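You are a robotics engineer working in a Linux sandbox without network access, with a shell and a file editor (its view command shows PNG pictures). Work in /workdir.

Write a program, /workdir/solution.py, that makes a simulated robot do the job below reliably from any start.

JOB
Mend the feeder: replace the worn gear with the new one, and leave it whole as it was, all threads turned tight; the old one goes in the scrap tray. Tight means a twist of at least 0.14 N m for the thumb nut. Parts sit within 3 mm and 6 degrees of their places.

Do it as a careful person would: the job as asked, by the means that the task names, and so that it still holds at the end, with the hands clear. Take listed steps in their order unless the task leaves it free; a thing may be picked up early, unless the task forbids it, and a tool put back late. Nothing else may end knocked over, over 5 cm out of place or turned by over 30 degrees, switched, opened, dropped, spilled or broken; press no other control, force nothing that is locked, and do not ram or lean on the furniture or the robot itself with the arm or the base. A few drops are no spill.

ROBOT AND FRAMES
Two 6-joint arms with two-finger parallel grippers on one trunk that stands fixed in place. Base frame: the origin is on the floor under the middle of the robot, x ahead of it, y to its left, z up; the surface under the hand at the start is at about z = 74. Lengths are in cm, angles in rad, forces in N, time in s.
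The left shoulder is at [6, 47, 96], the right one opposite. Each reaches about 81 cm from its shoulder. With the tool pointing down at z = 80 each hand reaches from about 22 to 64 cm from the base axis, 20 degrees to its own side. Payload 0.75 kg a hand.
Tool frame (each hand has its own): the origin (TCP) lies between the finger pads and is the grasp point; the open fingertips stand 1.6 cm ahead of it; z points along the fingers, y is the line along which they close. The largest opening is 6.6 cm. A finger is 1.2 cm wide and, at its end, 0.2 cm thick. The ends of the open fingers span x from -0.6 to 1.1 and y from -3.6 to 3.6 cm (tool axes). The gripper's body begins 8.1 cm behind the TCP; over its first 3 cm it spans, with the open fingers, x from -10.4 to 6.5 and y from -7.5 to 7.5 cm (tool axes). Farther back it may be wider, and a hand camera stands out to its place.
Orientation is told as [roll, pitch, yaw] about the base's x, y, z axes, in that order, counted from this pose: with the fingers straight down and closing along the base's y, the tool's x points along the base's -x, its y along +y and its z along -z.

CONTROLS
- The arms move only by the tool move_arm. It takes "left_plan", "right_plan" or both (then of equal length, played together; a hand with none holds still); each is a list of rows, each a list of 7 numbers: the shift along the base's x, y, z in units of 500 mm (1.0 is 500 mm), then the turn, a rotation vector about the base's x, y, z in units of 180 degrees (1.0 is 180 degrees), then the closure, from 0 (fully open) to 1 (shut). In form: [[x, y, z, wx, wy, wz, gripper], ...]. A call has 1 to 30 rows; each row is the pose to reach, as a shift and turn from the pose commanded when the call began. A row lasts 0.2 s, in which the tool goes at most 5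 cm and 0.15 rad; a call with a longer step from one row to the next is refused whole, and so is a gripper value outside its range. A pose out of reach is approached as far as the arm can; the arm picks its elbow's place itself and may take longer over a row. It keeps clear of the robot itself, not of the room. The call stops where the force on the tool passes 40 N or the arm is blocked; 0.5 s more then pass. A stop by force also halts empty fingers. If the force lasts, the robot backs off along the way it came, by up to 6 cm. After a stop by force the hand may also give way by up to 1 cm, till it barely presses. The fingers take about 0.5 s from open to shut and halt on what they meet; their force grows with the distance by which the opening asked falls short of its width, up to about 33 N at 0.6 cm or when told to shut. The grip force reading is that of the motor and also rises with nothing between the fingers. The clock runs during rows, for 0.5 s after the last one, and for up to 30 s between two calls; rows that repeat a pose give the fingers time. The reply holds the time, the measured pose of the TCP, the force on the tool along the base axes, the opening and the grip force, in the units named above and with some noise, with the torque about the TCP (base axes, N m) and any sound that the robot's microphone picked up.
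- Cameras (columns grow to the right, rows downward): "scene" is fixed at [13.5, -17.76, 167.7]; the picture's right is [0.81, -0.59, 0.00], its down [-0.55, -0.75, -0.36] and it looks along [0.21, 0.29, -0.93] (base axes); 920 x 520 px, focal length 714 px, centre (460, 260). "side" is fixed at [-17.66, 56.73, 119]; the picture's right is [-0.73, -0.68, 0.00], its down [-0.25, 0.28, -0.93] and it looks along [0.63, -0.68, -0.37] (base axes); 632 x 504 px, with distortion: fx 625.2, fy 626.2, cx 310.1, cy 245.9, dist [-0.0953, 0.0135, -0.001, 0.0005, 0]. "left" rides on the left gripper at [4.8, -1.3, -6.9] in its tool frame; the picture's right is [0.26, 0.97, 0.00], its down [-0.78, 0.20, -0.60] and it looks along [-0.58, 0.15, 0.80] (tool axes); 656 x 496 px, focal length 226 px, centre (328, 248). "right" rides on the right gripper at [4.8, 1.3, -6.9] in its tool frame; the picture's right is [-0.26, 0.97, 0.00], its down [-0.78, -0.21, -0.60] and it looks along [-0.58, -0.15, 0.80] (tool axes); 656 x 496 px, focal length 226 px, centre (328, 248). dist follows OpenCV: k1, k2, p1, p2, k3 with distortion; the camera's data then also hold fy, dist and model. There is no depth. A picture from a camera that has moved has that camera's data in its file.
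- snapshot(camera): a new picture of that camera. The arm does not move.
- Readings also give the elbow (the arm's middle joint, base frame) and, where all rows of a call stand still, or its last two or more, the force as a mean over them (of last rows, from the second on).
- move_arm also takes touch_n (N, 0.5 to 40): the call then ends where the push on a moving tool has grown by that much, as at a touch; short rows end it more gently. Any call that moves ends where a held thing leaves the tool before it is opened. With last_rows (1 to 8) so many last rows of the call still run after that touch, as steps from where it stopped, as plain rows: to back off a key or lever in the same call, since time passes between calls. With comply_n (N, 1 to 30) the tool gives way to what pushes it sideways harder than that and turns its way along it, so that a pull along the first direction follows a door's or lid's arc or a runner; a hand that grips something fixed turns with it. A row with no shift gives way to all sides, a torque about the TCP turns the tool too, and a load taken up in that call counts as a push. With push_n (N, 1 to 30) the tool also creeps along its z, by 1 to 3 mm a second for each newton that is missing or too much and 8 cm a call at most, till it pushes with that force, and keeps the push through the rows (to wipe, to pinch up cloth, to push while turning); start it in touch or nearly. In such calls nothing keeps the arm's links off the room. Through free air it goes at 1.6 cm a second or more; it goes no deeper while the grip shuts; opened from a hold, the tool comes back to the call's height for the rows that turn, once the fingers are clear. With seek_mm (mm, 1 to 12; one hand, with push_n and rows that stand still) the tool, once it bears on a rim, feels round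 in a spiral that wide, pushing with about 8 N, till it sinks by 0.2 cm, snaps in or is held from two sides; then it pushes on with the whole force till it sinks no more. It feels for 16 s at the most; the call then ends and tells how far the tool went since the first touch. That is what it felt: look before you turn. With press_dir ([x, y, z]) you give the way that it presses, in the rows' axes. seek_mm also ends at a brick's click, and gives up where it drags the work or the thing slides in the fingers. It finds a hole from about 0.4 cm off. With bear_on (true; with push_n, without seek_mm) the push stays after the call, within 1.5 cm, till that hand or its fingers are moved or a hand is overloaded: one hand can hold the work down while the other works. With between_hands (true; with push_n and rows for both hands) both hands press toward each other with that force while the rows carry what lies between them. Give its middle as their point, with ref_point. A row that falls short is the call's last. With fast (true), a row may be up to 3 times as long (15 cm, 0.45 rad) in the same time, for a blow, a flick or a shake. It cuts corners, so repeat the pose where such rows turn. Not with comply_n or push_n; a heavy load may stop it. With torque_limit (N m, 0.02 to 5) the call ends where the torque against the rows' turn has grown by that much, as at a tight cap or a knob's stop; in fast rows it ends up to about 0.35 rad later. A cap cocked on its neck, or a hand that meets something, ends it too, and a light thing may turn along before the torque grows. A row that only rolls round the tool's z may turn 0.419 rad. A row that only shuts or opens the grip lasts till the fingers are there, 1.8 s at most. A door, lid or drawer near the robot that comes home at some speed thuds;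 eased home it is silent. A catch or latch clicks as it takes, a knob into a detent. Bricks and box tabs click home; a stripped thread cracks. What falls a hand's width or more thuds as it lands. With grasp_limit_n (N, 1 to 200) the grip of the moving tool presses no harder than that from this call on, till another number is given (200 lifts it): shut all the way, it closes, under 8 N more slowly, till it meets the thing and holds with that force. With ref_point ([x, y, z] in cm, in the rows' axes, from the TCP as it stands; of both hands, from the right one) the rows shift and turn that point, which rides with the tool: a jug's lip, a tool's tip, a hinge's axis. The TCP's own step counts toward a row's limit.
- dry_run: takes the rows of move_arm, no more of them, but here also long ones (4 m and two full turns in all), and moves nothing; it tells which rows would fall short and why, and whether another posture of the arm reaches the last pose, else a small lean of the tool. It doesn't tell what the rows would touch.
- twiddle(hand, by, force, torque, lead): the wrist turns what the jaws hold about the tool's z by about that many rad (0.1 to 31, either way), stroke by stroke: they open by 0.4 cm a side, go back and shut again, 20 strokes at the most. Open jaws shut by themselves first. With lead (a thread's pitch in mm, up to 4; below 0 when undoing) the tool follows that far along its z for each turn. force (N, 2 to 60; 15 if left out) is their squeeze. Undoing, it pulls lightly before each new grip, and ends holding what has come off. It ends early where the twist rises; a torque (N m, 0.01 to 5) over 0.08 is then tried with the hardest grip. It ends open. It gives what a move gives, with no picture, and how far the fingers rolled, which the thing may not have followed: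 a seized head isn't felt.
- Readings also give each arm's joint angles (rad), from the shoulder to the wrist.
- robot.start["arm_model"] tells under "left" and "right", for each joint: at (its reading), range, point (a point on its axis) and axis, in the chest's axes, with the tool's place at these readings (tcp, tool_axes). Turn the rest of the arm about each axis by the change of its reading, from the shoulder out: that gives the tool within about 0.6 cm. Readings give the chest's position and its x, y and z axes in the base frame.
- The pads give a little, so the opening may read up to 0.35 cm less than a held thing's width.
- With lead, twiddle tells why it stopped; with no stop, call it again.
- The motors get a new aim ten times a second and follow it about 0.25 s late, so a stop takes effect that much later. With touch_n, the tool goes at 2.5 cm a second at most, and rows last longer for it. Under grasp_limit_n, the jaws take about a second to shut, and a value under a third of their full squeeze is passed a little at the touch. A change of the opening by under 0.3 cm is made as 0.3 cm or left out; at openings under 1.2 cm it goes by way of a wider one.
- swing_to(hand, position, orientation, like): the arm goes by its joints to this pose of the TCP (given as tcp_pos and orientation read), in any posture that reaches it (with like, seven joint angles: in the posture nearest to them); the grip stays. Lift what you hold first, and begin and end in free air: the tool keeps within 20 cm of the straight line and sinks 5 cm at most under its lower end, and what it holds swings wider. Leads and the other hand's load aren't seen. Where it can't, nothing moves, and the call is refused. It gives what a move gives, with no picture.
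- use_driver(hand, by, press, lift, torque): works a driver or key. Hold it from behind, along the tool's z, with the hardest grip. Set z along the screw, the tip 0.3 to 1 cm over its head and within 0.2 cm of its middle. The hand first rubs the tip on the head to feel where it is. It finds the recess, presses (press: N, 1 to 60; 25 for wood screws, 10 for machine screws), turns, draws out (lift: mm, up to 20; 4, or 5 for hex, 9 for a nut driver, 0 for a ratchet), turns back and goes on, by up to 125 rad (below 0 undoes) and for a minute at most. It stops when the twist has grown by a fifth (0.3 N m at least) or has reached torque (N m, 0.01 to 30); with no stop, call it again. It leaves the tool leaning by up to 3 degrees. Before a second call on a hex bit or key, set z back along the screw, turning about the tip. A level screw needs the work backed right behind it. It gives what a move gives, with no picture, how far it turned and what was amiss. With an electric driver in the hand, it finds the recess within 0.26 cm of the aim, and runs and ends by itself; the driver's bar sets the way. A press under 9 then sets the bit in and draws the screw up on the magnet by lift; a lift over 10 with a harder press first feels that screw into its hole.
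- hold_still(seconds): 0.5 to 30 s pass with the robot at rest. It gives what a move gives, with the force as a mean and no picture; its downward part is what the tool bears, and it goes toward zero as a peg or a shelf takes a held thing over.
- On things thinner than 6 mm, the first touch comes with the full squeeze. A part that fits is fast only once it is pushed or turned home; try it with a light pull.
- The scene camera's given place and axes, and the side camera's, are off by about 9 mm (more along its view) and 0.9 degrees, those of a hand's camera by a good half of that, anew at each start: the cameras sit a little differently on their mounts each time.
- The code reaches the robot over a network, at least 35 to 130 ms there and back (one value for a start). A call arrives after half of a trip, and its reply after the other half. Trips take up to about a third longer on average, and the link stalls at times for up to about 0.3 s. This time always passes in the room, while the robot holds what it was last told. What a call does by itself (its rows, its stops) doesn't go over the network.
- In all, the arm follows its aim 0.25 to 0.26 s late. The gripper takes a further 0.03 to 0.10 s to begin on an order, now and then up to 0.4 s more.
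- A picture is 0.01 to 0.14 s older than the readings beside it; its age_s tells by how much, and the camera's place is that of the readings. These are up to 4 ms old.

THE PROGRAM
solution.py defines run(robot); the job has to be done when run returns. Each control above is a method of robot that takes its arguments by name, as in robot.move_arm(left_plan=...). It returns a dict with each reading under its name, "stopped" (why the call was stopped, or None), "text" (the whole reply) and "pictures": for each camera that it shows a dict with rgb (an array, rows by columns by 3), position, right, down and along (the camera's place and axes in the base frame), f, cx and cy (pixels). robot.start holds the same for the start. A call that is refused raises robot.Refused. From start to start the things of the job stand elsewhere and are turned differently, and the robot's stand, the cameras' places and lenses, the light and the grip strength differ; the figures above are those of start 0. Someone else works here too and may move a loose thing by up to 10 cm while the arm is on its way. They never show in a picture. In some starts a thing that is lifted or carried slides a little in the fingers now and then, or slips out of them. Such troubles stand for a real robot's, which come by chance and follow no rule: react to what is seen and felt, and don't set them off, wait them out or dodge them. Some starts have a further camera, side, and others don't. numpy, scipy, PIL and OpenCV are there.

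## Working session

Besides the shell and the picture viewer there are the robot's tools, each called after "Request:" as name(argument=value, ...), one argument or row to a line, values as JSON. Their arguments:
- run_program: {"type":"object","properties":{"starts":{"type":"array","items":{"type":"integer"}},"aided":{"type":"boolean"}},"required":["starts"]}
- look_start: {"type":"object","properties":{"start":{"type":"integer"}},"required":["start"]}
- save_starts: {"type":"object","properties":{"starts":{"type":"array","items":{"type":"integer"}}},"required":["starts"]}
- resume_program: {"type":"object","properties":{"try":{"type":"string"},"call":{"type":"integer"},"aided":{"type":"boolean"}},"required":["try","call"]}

Start 0 reads:
time_s: 0.0
left_tcp_pos: [26.12, 12.67, 109.36]
left_orientation: [0.018, 0.011, -0.002]
left_wrist_force: [-0.9, -0.2, 0.0]
left_wrist_torque: [-0.02, 0.0, 0.01]
left_width: 6.59
left_grip_force: 0.0
left_joint angles: [1.04, 0.157, 0.0, 1.258, 0.002, 1.747, 1.037]
left_elbow: [11.4, 37.89, 124.7]
right_tcp_pos: [33.44, -11.29, 103.92]
right_orientation: [-0.017, 0.012, 0.005]
right_wrist_force: [0.1, -0.7, 1.2]
right_wrist_torque: [0.0, 0.01, -0.04]
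right_width: 6.59
right_grip_force: 0.1
right_joint angles: [0.916, 0.335, 0.0, 1.185, 0.0, 1.644, 0.911]
right_elbow: [15.4, -34.71, 122.41]
chest position: [0.01, 0.01, 96.0]
chest axes: [[1.0, 0.0, 0.0], [0.0, 1.0, 0.0], [0.0, 0.0, 1.0]]
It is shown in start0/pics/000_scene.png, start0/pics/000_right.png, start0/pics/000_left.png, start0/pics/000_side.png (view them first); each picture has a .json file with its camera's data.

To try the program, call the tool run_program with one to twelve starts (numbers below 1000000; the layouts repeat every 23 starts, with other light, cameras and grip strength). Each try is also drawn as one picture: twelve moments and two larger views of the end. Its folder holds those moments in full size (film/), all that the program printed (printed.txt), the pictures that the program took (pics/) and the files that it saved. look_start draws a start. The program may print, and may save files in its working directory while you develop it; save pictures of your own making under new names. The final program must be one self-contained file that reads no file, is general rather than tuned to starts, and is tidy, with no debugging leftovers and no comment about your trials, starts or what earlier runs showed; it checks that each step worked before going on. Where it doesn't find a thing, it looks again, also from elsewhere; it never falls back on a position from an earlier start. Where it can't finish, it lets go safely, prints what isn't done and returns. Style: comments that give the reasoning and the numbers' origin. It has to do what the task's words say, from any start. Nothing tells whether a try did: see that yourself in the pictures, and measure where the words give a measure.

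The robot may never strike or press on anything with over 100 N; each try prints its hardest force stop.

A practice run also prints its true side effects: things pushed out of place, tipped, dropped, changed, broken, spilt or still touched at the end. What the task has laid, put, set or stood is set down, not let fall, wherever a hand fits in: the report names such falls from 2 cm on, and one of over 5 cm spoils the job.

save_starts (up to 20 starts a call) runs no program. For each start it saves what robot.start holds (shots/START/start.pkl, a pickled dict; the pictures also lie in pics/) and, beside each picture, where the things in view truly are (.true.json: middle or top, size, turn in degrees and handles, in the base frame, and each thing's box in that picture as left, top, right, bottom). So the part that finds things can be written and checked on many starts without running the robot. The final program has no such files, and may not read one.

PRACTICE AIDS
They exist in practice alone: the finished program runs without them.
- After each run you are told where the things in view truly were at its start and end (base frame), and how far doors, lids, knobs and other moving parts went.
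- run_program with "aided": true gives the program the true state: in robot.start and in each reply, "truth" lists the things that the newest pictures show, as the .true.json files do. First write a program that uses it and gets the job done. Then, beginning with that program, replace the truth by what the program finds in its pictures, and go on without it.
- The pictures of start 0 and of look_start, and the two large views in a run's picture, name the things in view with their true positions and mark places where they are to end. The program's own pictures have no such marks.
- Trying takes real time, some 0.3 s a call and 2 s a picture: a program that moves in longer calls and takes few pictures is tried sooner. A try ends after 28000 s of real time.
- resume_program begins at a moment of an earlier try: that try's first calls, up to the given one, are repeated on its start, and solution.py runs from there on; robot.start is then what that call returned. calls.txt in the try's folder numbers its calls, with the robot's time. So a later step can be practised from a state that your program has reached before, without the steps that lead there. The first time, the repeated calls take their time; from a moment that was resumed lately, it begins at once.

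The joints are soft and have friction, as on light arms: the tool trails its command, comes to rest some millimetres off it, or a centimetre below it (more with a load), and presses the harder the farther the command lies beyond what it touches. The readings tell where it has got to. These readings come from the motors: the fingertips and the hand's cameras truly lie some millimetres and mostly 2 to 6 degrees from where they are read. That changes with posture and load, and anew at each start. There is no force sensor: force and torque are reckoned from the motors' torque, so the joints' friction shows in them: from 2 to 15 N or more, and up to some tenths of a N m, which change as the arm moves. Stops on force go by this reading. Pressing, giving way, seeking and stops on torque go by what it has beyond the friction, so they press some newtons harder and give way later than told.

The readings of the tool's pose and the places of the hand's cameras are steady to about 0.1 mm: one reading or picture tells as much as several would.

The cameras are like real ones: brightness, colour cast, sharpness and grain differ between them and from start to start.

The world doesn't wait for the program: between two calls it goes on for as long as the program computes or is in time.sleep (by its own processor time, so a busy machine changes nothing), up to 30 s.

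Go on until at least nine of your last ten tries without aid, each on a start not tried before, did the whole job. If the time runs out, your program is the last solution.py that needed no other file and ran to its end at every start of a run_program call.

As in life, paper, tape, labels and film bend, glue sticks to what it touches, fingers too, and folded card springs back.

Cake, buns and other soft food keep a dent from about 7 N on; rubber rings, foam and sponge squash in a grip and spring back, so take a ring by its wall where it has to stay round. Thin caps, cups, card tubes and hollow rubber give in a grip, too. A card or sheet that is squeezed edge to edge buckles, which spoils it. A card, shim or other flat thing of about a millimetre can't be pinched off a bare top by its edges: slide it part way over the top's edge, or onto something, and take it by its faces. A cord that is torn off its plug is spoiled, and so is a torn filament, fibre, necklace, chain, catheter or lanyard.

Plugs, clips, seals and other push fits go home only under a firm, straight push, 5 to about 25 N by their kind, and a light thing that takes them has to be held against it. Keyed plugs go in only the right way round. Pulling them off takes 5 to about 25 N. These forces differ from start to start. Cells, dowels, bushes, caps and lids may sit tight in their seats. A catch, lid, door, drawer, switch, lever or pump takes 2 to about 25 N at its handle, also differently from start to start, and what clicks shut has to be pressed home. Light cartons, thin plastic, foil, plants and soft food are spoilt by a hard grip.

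```bash
cd /workdir; ls -laR . | head -50; cat start0/pics/*.json; nproc; python3 -V; free -g
```

```text
.:
total 16
drwxr-xr-x  4 agent agent 4096 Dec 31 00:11 .
drwxr-xr-x 22 root  root  4096 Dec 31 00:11 ..
drwxr-xr-x  2 agent agent 4096 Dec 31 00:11 pics
drwxr-xr-x  3 agent agent 4096 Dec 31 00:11 start0

./pics:
total 8
drwxr-xr-x 2 agent agent 4096 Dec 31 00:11 .
drwxr-xr-x 4 agent agent 4096 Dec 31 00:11 ..

./start0:
total 12
drwxr-xr-x 3 agent agent 4096 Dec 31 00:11 .
drwxr-xr-x 4 agent agent 4096 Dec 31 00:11 ..
drwxr-xr-x 2 agent agent 4096 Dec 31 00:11 pics

./start0/pics:
total 2032
drwxr-xr-x 2 agent agent   4096 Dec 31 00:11 .
drwxr-xr-x 3 agent agent   4096 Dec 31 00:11 ..
-rw-r--r-- 1 agent agent    195 Jan  1  1970 000_left.json
-rw-r--r-- 1 agent agent 532741 Jan  1  1970 000_left.png
-rw-r--r-- 1 agent agent    196 Jan  1  1970 000_right.json
-rw-r--r-- 1 agent agent 404764 Jan  1  1970 000_right.png
-rw-r--r-- 1 agent agent    193 Jan  1  1970 000_scene.json
-rw-r--r-- 1 agent agent 634914 Jan  1  1970 000_scene.png
-rw-r--r-- 1 agent agent    274 Jan  1  1970 000_side.json
-rw-r--r-- 1 agent agent 474938 Jan  1  1970 000_side.png
{"position": [21.47, 11.34, 116.38], "right": [-0.2523, 0.9675, 0.021], "down": [0.7829, 0.1912, 0.5921], "along": [0.5688, 0.1658, -0.8056], "f": 225.6, "cx": 328.0, "cy": 248.0, "age_s": 0.028}{"position": [28.8, -9.8, 110.79], "right": [0.2526, 0.9675, -0.0183], "down": [0.7837, -0.1935, 0.5904], "along": [0.5676, -0.1634, -0.8069], "f": 225.6, "cx": 328.0, "cy": 248.0, "age_s": 0.023}{"position": [13.5, -17.76, 167.7], "right": [0.805, -0.5932, 0.0], "down": [-0.5542, -0.7521, -0.3566], "along": [0.2115, 0.287, -0.9343], "f": 714.3, "cx": 460.0, "cy": 260.0, "age_s": 0.056}{"position": [-17.66, 56.73, 119.0], "right":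 [-0.735, -0.6781, 0.0], "down": [-0.2538, 0.2752, -0.9273], "along": [0.6287, -0.6816, -0.3743], "f": 625.2, "cx": 310.1, "cy": 245.9, "fy": 626.2, "dist": [-0.0953, 0.0135, -0.001, 0.0005, 0], "model": "radial", "age_s": 0.097}2
Python 3.13.15
               total        used        free      shared  buff/cache   available
Mem:               3           0           3           0           0           3
Swap:              0           0           0
```

View /workdir/start0/pics/000_scene.png

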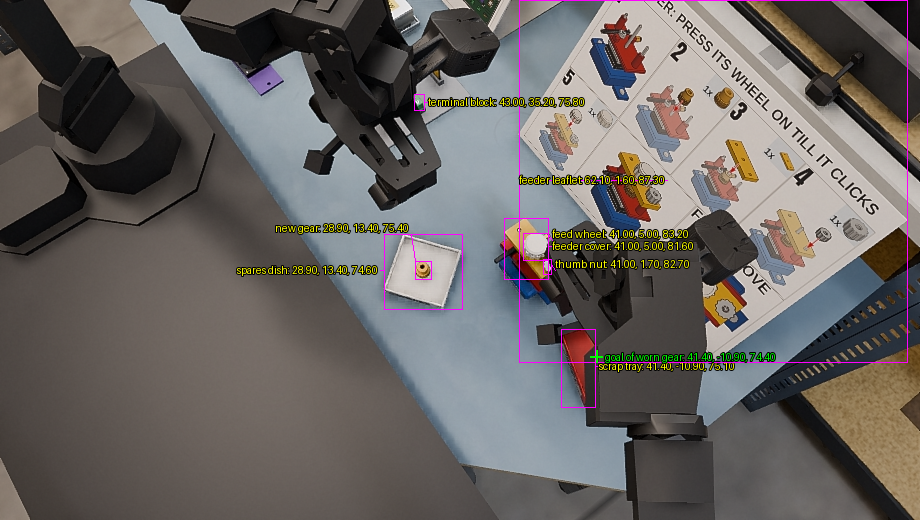

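View /workdir/start0/pics/000_right.png

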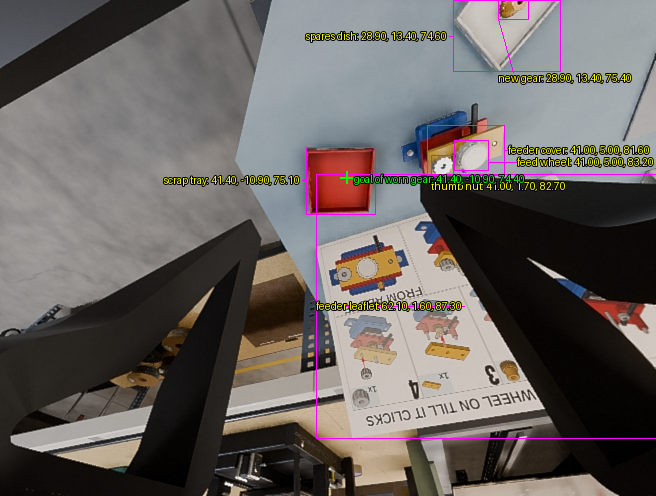

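View /workdir/start0/pics/000_left.png

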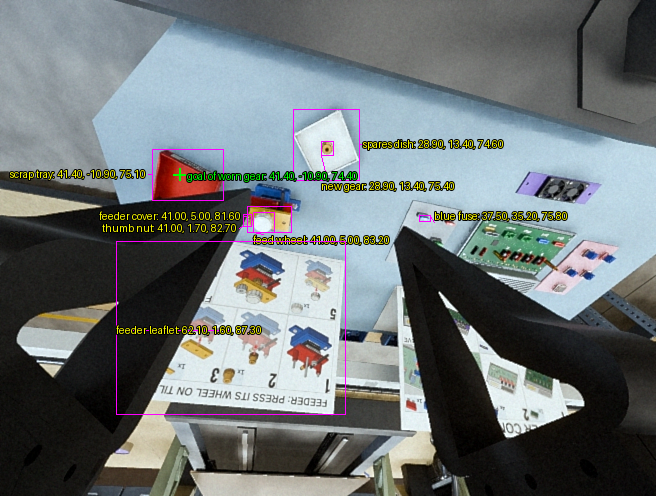

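View /workdir/start0/pics/000_side.png

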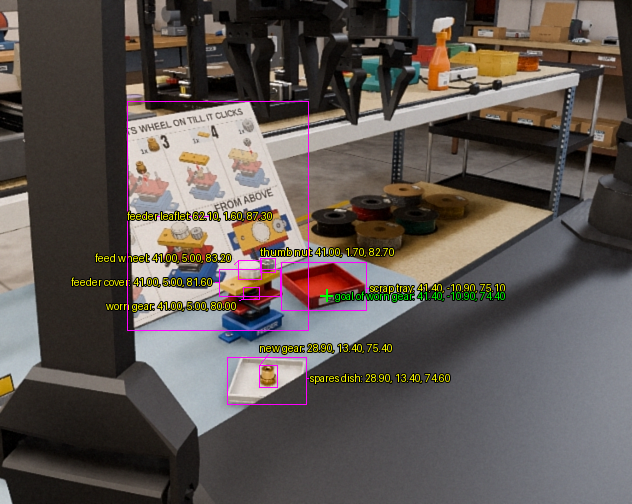

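Request:
save_starts(
  starts=[0,1,2,3,4,5,6,7,8,9,10,11],
)

```text
shots/0: start.pkl, pics/000_scene.true.json, pics/000_right.true.json, pics/000_left.true.json, pics/000_side.true.json
shots/1: start.pkl, pics/000_scene.true.json, pics/000_right.true.json, pics/000_left.true.json, pics/000_side.true.json
shots/2: start.pkl, pics/000_scene.true.json, pics/000_right.true.json, pics/000_left.true.json, pics/000_side.true.json
shots/3: start.pkl, pics/000_scene.true.json, pics/000_right.true.json, pics/000_left.true.json, pics/000_side.true.json
shots/4: start.pkl, pics/000_scene.true.json, pics/000_right.true.json, pics/000_left.true.json, pics/000_side.true.json
shots/5: start.pkl, pics/000_scene.true.json, pics/000_right.true.json, pics/000_left.true.json, pics/000_side.true.json
shots/6: start.pkl, pics/000_scene.true.json, pics/000_right.true.json, pics/000_left.true.json, pics/000_side.true.json
shots/7: start.pkl, pics/000_scene.true.json, pics/000_right.true.json, pics/000_left.true.json, pics/000_side.true.json
shots/8: start.pkl, pics/000_scene.true.json, pics/000_right.true.json, pics/000_left.true.json, pics/000_side.true.json
shots/9: start.pkl, pics/000_scene.true.json, pics/000_right.true.json, pics/000_left.true.json, pics/000_side.true.json
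shots/10: start.pkl, pics/000_scene.true.json, pics/000_right.true.json, pics/000_left.true.json, pics/000_side.true.json
shots/11: start.pkl, pics/000_scene.true.json, pics/000_right.true.json, pics/000_left.true.json, pics/000_side.true.json
```

Request:
save_starts(
  starts=[12,13,14,15,16,17,18,19,20,21,22],
)

```text
shots/12: start.pkl, pics/000_scene.true.json, pics/000_right.true.json, pics/000_left.true.json, pics/000_side.true.json
shots/13: start.pkl, pics/000_scene.true.json, pics/000_right.true.json, pics/000_left.true.json, pics/000_side.true.json
shots/14: start.pkl, pics/000_scene.true.json, pics/000_right.true.json, pics/000_left.true.json, pics/000_side.true.json
shots/15: start.pkl, pics/000_scene.true.json, pics/000_right.true.json, pics/000_left.true.json, pics/000_side.true.json
shots/16: start.pkl, pics/000_scene.true.json, pics/000_right.true.json, pics/000_left.true.json, pics/000_side.true.json
shots/17: start.pkl, pics/000_scene.true.json, pics/000_right.true.json, pics/000_left.true.json, pics/000_side.true.json
shots/18: start.pkl, pics/000_scene.true.json, pics/000_right.true.json, pics/000_left.true.json, pics/000_side.true.json
shots/19: start.pkl, pics/000_scene.true.json, pics/000_right.true.json, pics/000_left.true.json, pics/000_side.true.json
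shots/20: start.pkl, pics/000_scene.true.json, pics/000_right.true.json, pics/000_left.true.json, pics/000_side.true.json
shots/21: start.pkl, pics/000_scene.true.json, pics/000_right.true.json, pics/000_left.true.json, pics/000_side.true.json
shots/22: start.pkl, pics/000_scene.true.json, pics/000_right.true.json, pics/000_left.true.json, pics/000_side.true.json
```

```bash
cd /workdir; ls -R shots/0; for f in shots/0/pics/*.true.json; do echo $f; cat $f; echo; done; python3 -c "
import pickle
d=pickle.load(open('shots/0/start.pkl','rb'))
for k,v in d.items():
    if k=='pictures':
        for c,p in v.items(): print(c,{a:(b if a!='rgb' else b.shape) for a,b in p.items()})
    else: print(k,repr(v))
"
```

```text
shots/0:
pics
start.pkl

shots/0/pics:
000_left.json
000_left.png
000_left.true.json
000_right.json
000_right.png
000_right.true.json
000_scene.json
000_scene.png
000_scene.true.json
000_side.json
000_side.png
000_side.true.json
shots/0/pics/000_left.true.json
{"time_s": 0.0, "things": [{"name": "new gear", "centre": [28.9, 13.4, 75.4], "size": [2.1, 2.1, 2.0], "yaw": -53.0, "tilt": 0, "foot_top_z": [74.4, 76.4], "box": [321, 141, 333, 155]}, {"name": "feeder cover", "centre": [41.0, 5.0, 81.6], "size": [8.4, 3.4, 0.8], "yaw": -90.0, "tilt": 0, "foot_top_z": [81.2, 82.0], "box": [247, 206, 291, 232]}, {"name": "thumb nut", "centre": [41.0, 1.7, 82.7], "size": [2.2, 2.2, 1.4], "yaw": -90.0, "tilt": 0, "foot_top_z": [82.0, 83.4], "box": [243, 214, 251, 226]}, {"name": "feed wheel", "centre": [41.0, 5.0, 83.2], "size": [3.2, 3.2, 1.6], "yaw": -90.0, "tilt": 0, "foot_top_z": [82.4, 84.0], "box": [253, 212, 274, 232]}, {"name": "worn gear", "centre": [41.0, 5.0, 80.0], "size": [2.1, 2.1, 2.0], "yaw": -90.0, "tilt": 0, "foot_top_z": [79.0, 81.0]}, {"name": "scrap tray",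 "top": [41.4, -10.9, 74.4], "size": [9.2, 9.2], "yaw": -109.0}, {"name": "scrap tray", "centre": [41.4, -10.9, 75.1], "size": [10.0, 10.0, 2.2], "yaw": -109.0, "tilt": 0, "foot_top_z": [74.0, 76.2], "box": [152, 149, 223, 200]}, {"name": "spares dish", "centre": [28.9, 13.4, 74.6], "size": [8.5, 8.5, 1.2], "yaw": -53.0, "tilt": 0, "foot_top_z": [74.0, 75.2], "box": [293, 109, 359, 180]}, {"name": "feeder leaflet", "centre": [62.1, 1.6, 87.3], "size": [42.0, 19.3, 26.5], "yaw": -91.0, "tilt": 0, "foot_top_z": [74.0, 100.5], "box": [116, 241, 345, 414]}, {"name": "blue fuse", "centre": [37.5, 35.2, 75.8], "size": [1.9, 0.5, 1.9], "yaw": -90.0, "tilt": 0, "foot_top_z": [74.8, 76.7], "box": [419, 215, 430, 221]}, {"name": "terminal block", "centre": [43.0, 35.2, 75.8], "size": [2.0, 1.4, 2.2], "yaw": -90.0, "tilt": 0, "foot_top_z": [74.7, 76.9]}]}
shots/0/pics/000_right.true.json
{"time_s": 0.0, "things": [{"name": "new gear", "centre": [28.9, 13.4, 75.4], "size": [2.1, 2.1, 2.0], "yaw": -53.0, "tilt": 0, "foot_top_z": [74.4, 76.4], "box": [498, 0, 528, 19]}, {"name": "feeder cover", "centre": [41.0, 5.0, 81.6], "size": [8.4, 3.4, 0.8], "yaw": -90.0, "tilt": 0, "foot_top_z": [81.2, 82.0], "box": [427, 125, 504, 175]}, {"name": "thumb nut", "centre": [41.0, 1.7, 82.7], "size": [2.2, 2.2, 1.4], "yaw": -90.0, "tilt": 0, "foot_top_z": [82.0, 83.4], "box": [431, 155, 453, 175]}, {"name": "feed wheel", "centre": [41.0, 5.0, 83.2], "size": [3.2, 3.2, 1.6], "yaw": -90.0, "tilt": 0, "foot_top_z": [82.4, 84.0], "box": [454, 140, 488, 170]}, {"name": "worn gear", "centre": [41.0, 5.0, 80.0], "size": [2.1, 2.1, 2.0], "yaw": -90.0, "tilt": 0, "foot_top_z": [79.0, 81.0]}, {"name": "scrap tray", "top": [41.4, -10.9, 74.4], "size": [9.2, 9.2], "yaw": -109.0}, {"name": "scrap tray", "centre":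 [41.4, -10.9, 75.1], "size": [10.0, 10.0, 2.2], "yaw": -109.0, "tilt": 0, "foot_top_z": [74.0, 76.2], "box": [306, 147, 375, 214]}, {"name": "spares dish", "centre": [28.9, 13.4, 74.6], "size": [8.5, 8.5, 1.2], "yaw": -53.0, "tilt": 0, "foot_top_z": [74.0, 75.2], "box": [453, 0, 560, 71]}, {"name": "feeder leaflet", "centre": [62.1, 1.6, 87.3], "size": [42.0, 19.3, 26.5], "yaw": -91.0, "tilt": 0, "foot_top_z": [74.0, 100.5], "box": [316, 174, 656, 438]}, {"name": "blue fuse", "centre": [37.5, 35.2, 75.8], "size": [1.9, 0.5, 1.9], "yaw": -90.0, "tilt": 0, "foot_top_z": [74.8, 76.7]}, {"name": "terminal block", "centre": [43.0, 35.2, 75.8], "size": [2.0, 1.4, 2.2], "yaw": -90.0, "tilt": 0, "foot_top_z": [74.7, 76.9]}]}
shots/0/pics/000_scene.true.json
{"time_s": 0.0, "things": [{"name": "new gear", "centre": [28.9, 13.4, 75.4], "size": [2.1, 2.1, 2.0], "yaw": -53.0, "tilt": 0, "foot_top_z": [74.4, 76.4], "box": [415, 261, 431, 279]}, {"name": "feeder cover", "centre": [41.0, 5.0, 81.6], "size": [8.4, 3.4, 0.8], "yaw": -90.0, "tilt": 0, "foot_top_z": [81.2, 82.0], "box": [504, 218, 548, 279]}, {"name": "thumb nut", "centre": [41.0, 1.7, 82.7], "size": [2.2, 2.2, 1.4], "yaw": -90.0, "tilt": 0, "foot_top_z": [82.0, 83.4], "box": [543, 259, 551, 274]}, {"name": "feed wheel", "centre": [41.0, 5.0, 83.2], "size": [3.2, 3.2, 1.6], "yaw": -90.0, "tilt": 0, "foot_top_z": [82.4, 84.0], "box": [523, 233, 548, 260]}, {"name": "worn gear", "centre": [41.0, 5.0, 80.0], "size": [2.1, 2.1, 2.0], "yaw": -90.0, "tilt": 0, "foot_top_z": [79.0, 81.0]}, {"name": "scrap tray", "top": [41.4, -10.9, 74.4], "size": [9.2, 9.2], "yaw": -109.0}, {"name": "scrap tray", "centre": [41.4, -10.9, 75.1], "size": [10.0, 10.0, 2.2], "yaw": -109.0, "tilt": 0, "foot_top_z": [74.0, 76.2], "box": [561, 329, 595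, 407]}, {"name": "spares dish", "centre": [28.9, 13.4, 74.6], "size": [8.5, 8.5, 1.2], "yaw": -53.0, "tilt": 0, "foot_top_z": [74.0, 75.2], "box": [384, 234, 462, 309]}, {"name": "feeder leaflet", "centre": [62.1, 1.6, 87.3], "size": [42.0, 19.3, 26.5], "yaw": -91.0, "tilt": 0, "foot_top_z": [74.0, 100.5], "box": [519, 0, 907, 362]}, {"name": "blue fuse", "centre": [37.5, 35.2, 75.8], "size": [1.9, 0.5, 1.9], "yaw": -90.0, "tilt": 0, "foot_top_z": [74.8, 76.7]}, {"name": "terminal block", "centre": [43.0, 35.2, 75.8], "size": [2.0, 1.4, 2.2], "yaw": -90.0, "tilt": 0, "foot_top_z": [74.7, 76.9], "box": [414, 94, 424, 110]}]}
shots/0/pics/000_side.true.json
{"time_s": 0.0, "things": [{"name": "new gear", "centre": [28.9, 13.4, 75.4], "size": [2.1, 2.1, 2.0], "yaw": -53.0, "tilt": 0, "foot_top_z": [74.4, 76.4], "box": [259, 365, 277, 387]}, {"name": "feeder cover", "centre": [41.0, 5.0, 81.6], "size": [8.4, 3.4, 0.8], "yaw": -90.0, "tilt": 0, "foot_top_z": [81.2, 82.0], "box": [219, 269, 280, 296]}, {"name": "thumb nut", "centre": [41.0, 1.7, 82.7], "size": [2.2, 2.2, 1.4], "yaw": -90.0, "tilt": 0, "foot_top_z": [82.0, 83.4], "box": [260, 258, 275, 272]}, {"name": "feed wheel", "centre": [41.0, 5.0, 83.2], "size": [3.2, 3.2, 1.6], "yaw": -90.0, "tilt": 0, "foot_top_z": [82.4, 84.0], "box": [238, 260, 261, 279]}, {"name": "worn gear", "centre": [41.0, 5.0, 80.0], "size": [2.1, 2.1, 2.0], "yaw": -90.0, "tilt": 0, "foot_top_z": [79.0, 81.0], "box": [243, 287, 259, 299]}, {"name": "scrap tray", "top": [41.4, -10.9, 74.4], "size": [9.2, 9.2], "yaw": -109.0}, {"name": "scrap tray", "centre": [41.4, -10.9, 75.1], "size": [10.0, 10.0, 2.2], "yaw": -109.0, "tilt": 0, "foot_top_z": [74.0, 76.2], "box": [281, 262, 366, 310]}, {"name": "spares dish", "centre": [28.9, 13.4, 74.6], "size":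 [8.5, 8.5, 1.2], "yaw": -53.0, "tilt": 0, "foot_top_z": [74.0, 75.2], "box": [227, 357, 306, 404]}, {"name": "feeder leaflet", "centre": [62.1, 1.6, 87.3], "size": [42.0, 19.3, 26.5], "yaw": -91.0, "tilt": 0, "foot_top_z": [74.0, 100.5], "box": [127, 101, 308, 330]}, {"name": "blue fuse", "centre": [37.5, 35.2, 75.8], "size": [1.9, 0.5, 1.9], "yaw": -90.0, "tilt": 0, "foot_top_z": [74.8, 76.7]}, {"name": "terminal block", "centre": [43.0, 35.2, 75.8], "size": [2.0, 1.4, 2.2], "yaw": -90.0, "tilt": 0, "foot_top_z": [74.7, 76.9]}]}
stopped None
text 'time_s: 0.0\nleft_tcp_pos: [26.12, 12.67, 109.36]\nleft_orientation: [0.018, 0.011, -0.002]\nleft_wrist_force: [-0.9, -0.2, 0.0]\nleft_wrist_torque: [-0.02, 0.0, 0.01]\nleft_width: 6.59\nleft_grip_force: 0.0\nleft_joint angles: [1.04, 0.157, 0.0, 1.258, 0.002, 1.747, 1.037]\nleft_elbow: [11.4, 37.89, 124.7]\nright_tcp_pos: [33.44, -11.29, 103.92]\nright_orientation: [-0.017, 0.012, 0.005]\nright_wrist_force: [0.1, -0.7, 1.2]\nright_wrist_torque: [0.0, 0.01, -0.04]\nright_width: 6.59\nright_grip_force: 0.1\nright_joint angles: [0.916, 0.335, 0.0, 1.185, 0.0, 1.644, 0.911]\nright_elbow: [15.4, -34.71, 122.41]\nchest position: [0.01, 0.01, 96.0]\nchest axes: [[1.0, 0.0, 0.0], [0.0, 1.0, 0.0], [0.0, 0.0, 1.0]]'
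time_s 0.0
left_tcp_pos [26.12, 12.67, 109.36]
left_orientation [0.018, 0.011, -0.002]
left_wrist_force [-0.9, -0.2, 0.0]
left_wrist_torque [-0.02, 0.0, 0.01]
left_width 6.59
left_grip_force 0.0
left_joint angles [1.04, 0.157, 0.0, 1.258, 0.002, 1.747, 1.037]
left_elbow [11.4, 37.89, 124.7]
right_tcp_pos [33.44, -11.29, 103.92]
right_orientation [-0.017, 0.012, 0.005]
right_wrist_force [0.1, -0.7, 1.2]
right_wrist_torque [0.0, 0.01, -0.04]
right_width 6.59
right_grip_force 0.1
right_joint angles [0.916, 0.335, 0.0, 1.185, 0.0, 1.644, 0.911]
right_elbow [15.4, -34.71, 122.41]
chest position [0.01, 0.01, 96.0]
chest axes [[1.0, 0.0, 0.0], [0.0, 1.0, 0.0], [0.0, 0.0, 1.0]]
scene {'position': array([ 13.5 , -17.76, 167.7 ]), 'right': array([ 0.805 , -0.5932,  0.    ]), 'down': array([-0.5542, -0.7521, -0.3566]), 'along': array([ 0.2115,  0.287 , -0.9343]), 'f': 714.3, 'cx': 460.0, 'cy': 260.0, 'age_s': 0.056, 'rgb': (520, 920, 3)}
right {'position': array([ 28.8 ,  -9.8 , 110.79]), 'right': array([ 0.2526,  0.9675, -0.0183]), 'down': array([ 0.7837, -0.1935,  0.5904]), 'along': array([ 0.5676, -0.1634, -0.8069]), 'f': 225.6, 'cx': 328.0, 'cy': 248.0, 'age_s': 0.023, 'rgb': (496, 656, 3)}
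left {'position': array([ 21.47,  11.34, 116.38]), 'right': array([-0.2523,  0.9675,  0.021 ]), 'down': array([0.7829, 0.1912, 0.5921]), 'along': array([ 0.5688,  0.1658, -0.8056]), 'f': 225.6, 'cx': 328.0, 'cy': 248.0, 'age_s': 0.028, 'rgb': (496, 656, 3)}
side {'position': array([-17.66,  56.73, 119.  ]), 'right': array([-0.735 , -0.6781,  0.    ]), 'down': array([-0.2538,  0.2752, -0.9273]), 'along': array([ 0.6287, -0.6816, -0.3743]), 'f': 625.2, 'cx': 310.1, 'cy': 245.9, 'fy': 626.2, 'dist': array([-0.0953,  0.0135, -0.001 ,  0.0005,  0.    ]), 'model': 'radial', 'age_s': 0.097, 'rgb': (504, 632, 3)}
arm_model {'left': {'at': [1.04057, 0.15725, 0.00017, 1.25873, 0.00105, 1.74638, 1.03725], 'range': [[-3.05433, 3.05433], [-1.81514, 1.22173], [0.0, 0.0], [0.03491, 3.10669], [-3.05433, 3.05433], [-1.8326, 2.19911], [-3.05433, 3.05433]], 'point': [[6.0, 47.0, -4.8], [6.0, 47.0, 0.0], [6.0, 47.0, 0.0], [11.35, 37.87, 28.7], [21.34, 20.83, 31.78], [26.34, 12.3, 33.33], [26.22, 12.48, 22.85]], 'axis': [[0.0, 0.0, -1.0], [0.8627, 0.5058, 0.0], [0.0, 0.0, 0.0], [0.8627, 0.5058, 0.0], [-0.4997, 0.8523, -0.1543], [0.8628, 0.5056, -0.0011], [0.0114, -0.0173, 0.9998]], 'slides': [False, False, False, False, False, False, False], 'tcp': [26.12, 12.65, 13.36], 'tool_axes': [[-0.9999, 0.0025, 0.0107], [0.0027, 0.9998, 0.0173], [-0.0106, 0.0173, -0.9998]]}, 'right': {'at': [0.9163, 0.33528, 0.0, 1.18421, -0.00052, 1.6434, 0.91089], 'range': [[-3.05433, 3.05433], [-1.81514, 1.22173], [0.0, 0.0], [0.03491, 3.10669], [-3.05433, 3.05433], [-1.8326, 2.19911], [-3.05433, 3.05433]], 'point': [[6.0, -47.0, -4.81], [6.0, -47.0, 0.0], [6.0, -47.0, 0.0], [15.43, -34.71, 26.37], [27.59, -18.86, 27.39], [33.67, -10.94, 27.9], [33.54, -11.12, 17.43]], 'axis': [[0.0, 0.0, 1.0], [-0.7933, 0.6088, 0.0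], [0.0, 0.0, 0.0], [-0.7933, 0.6088, 0.0], [0.608, 0.7923, 0.0511], [-0.7933, 0.6088, -0.0005], [-0.0126, -0.0173, -0.9998]], 'slides': [False, False, False, False, False, False, False], 'tcp': [33.43, -11.28, 7.93], 'tool_axes': [[-0.9999, -0.0044, 0.0119], [-0.0046, 0.9998, -0.0172], [-0.0118, -0.0173, -0.9998]]}}
```

```bash
cd /workdir; cat > /tmp/summ.py <<'E'
import json,pickle,glob
for s in range(23):
    d=pickle.load(open(f'shots/{s}/start.pkl','rb'))
    T={}
    for f in glob.glob(f'shots/{s}/pics/*.true.json'):
        for t in json.load(open(f))['things']:
            if 'centre' in t: T[t['name']]=t
    print(s,[k for k in d if isinstance(d[k],dict) and 'rgb' in d[k]], d['left_tcp_pos'],d['right_tcp_pos'],d['chest position'], d['scene']['position'], d['scene']['rgb'].shape, d['scene']['f'], d['left']['f'], d['left']['rgb'].shape)
    for n,t in T.items(): print('    ',n,t['centre'],t['size'],t['yaw'])
E
python3 /tmp/summ.py
```

```text
Traceback (most recent call last):
  File "/tmp/summ.py", line 8, in <module>
    print(s,[k for k in d if isinstance(d[k],dict) and 'rgb' in d[k]], d['left_tcp_pos'],d['right_tcp_pos'],d['chest position'], d['scene']['position'], d['scene']['rgb'].shape, d['scene']['f'], d['left']['f'], d['left']['rgb'].shape)
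                                                                                                                                 ~^^^^^^^^^
KeyError: 'scene'
```

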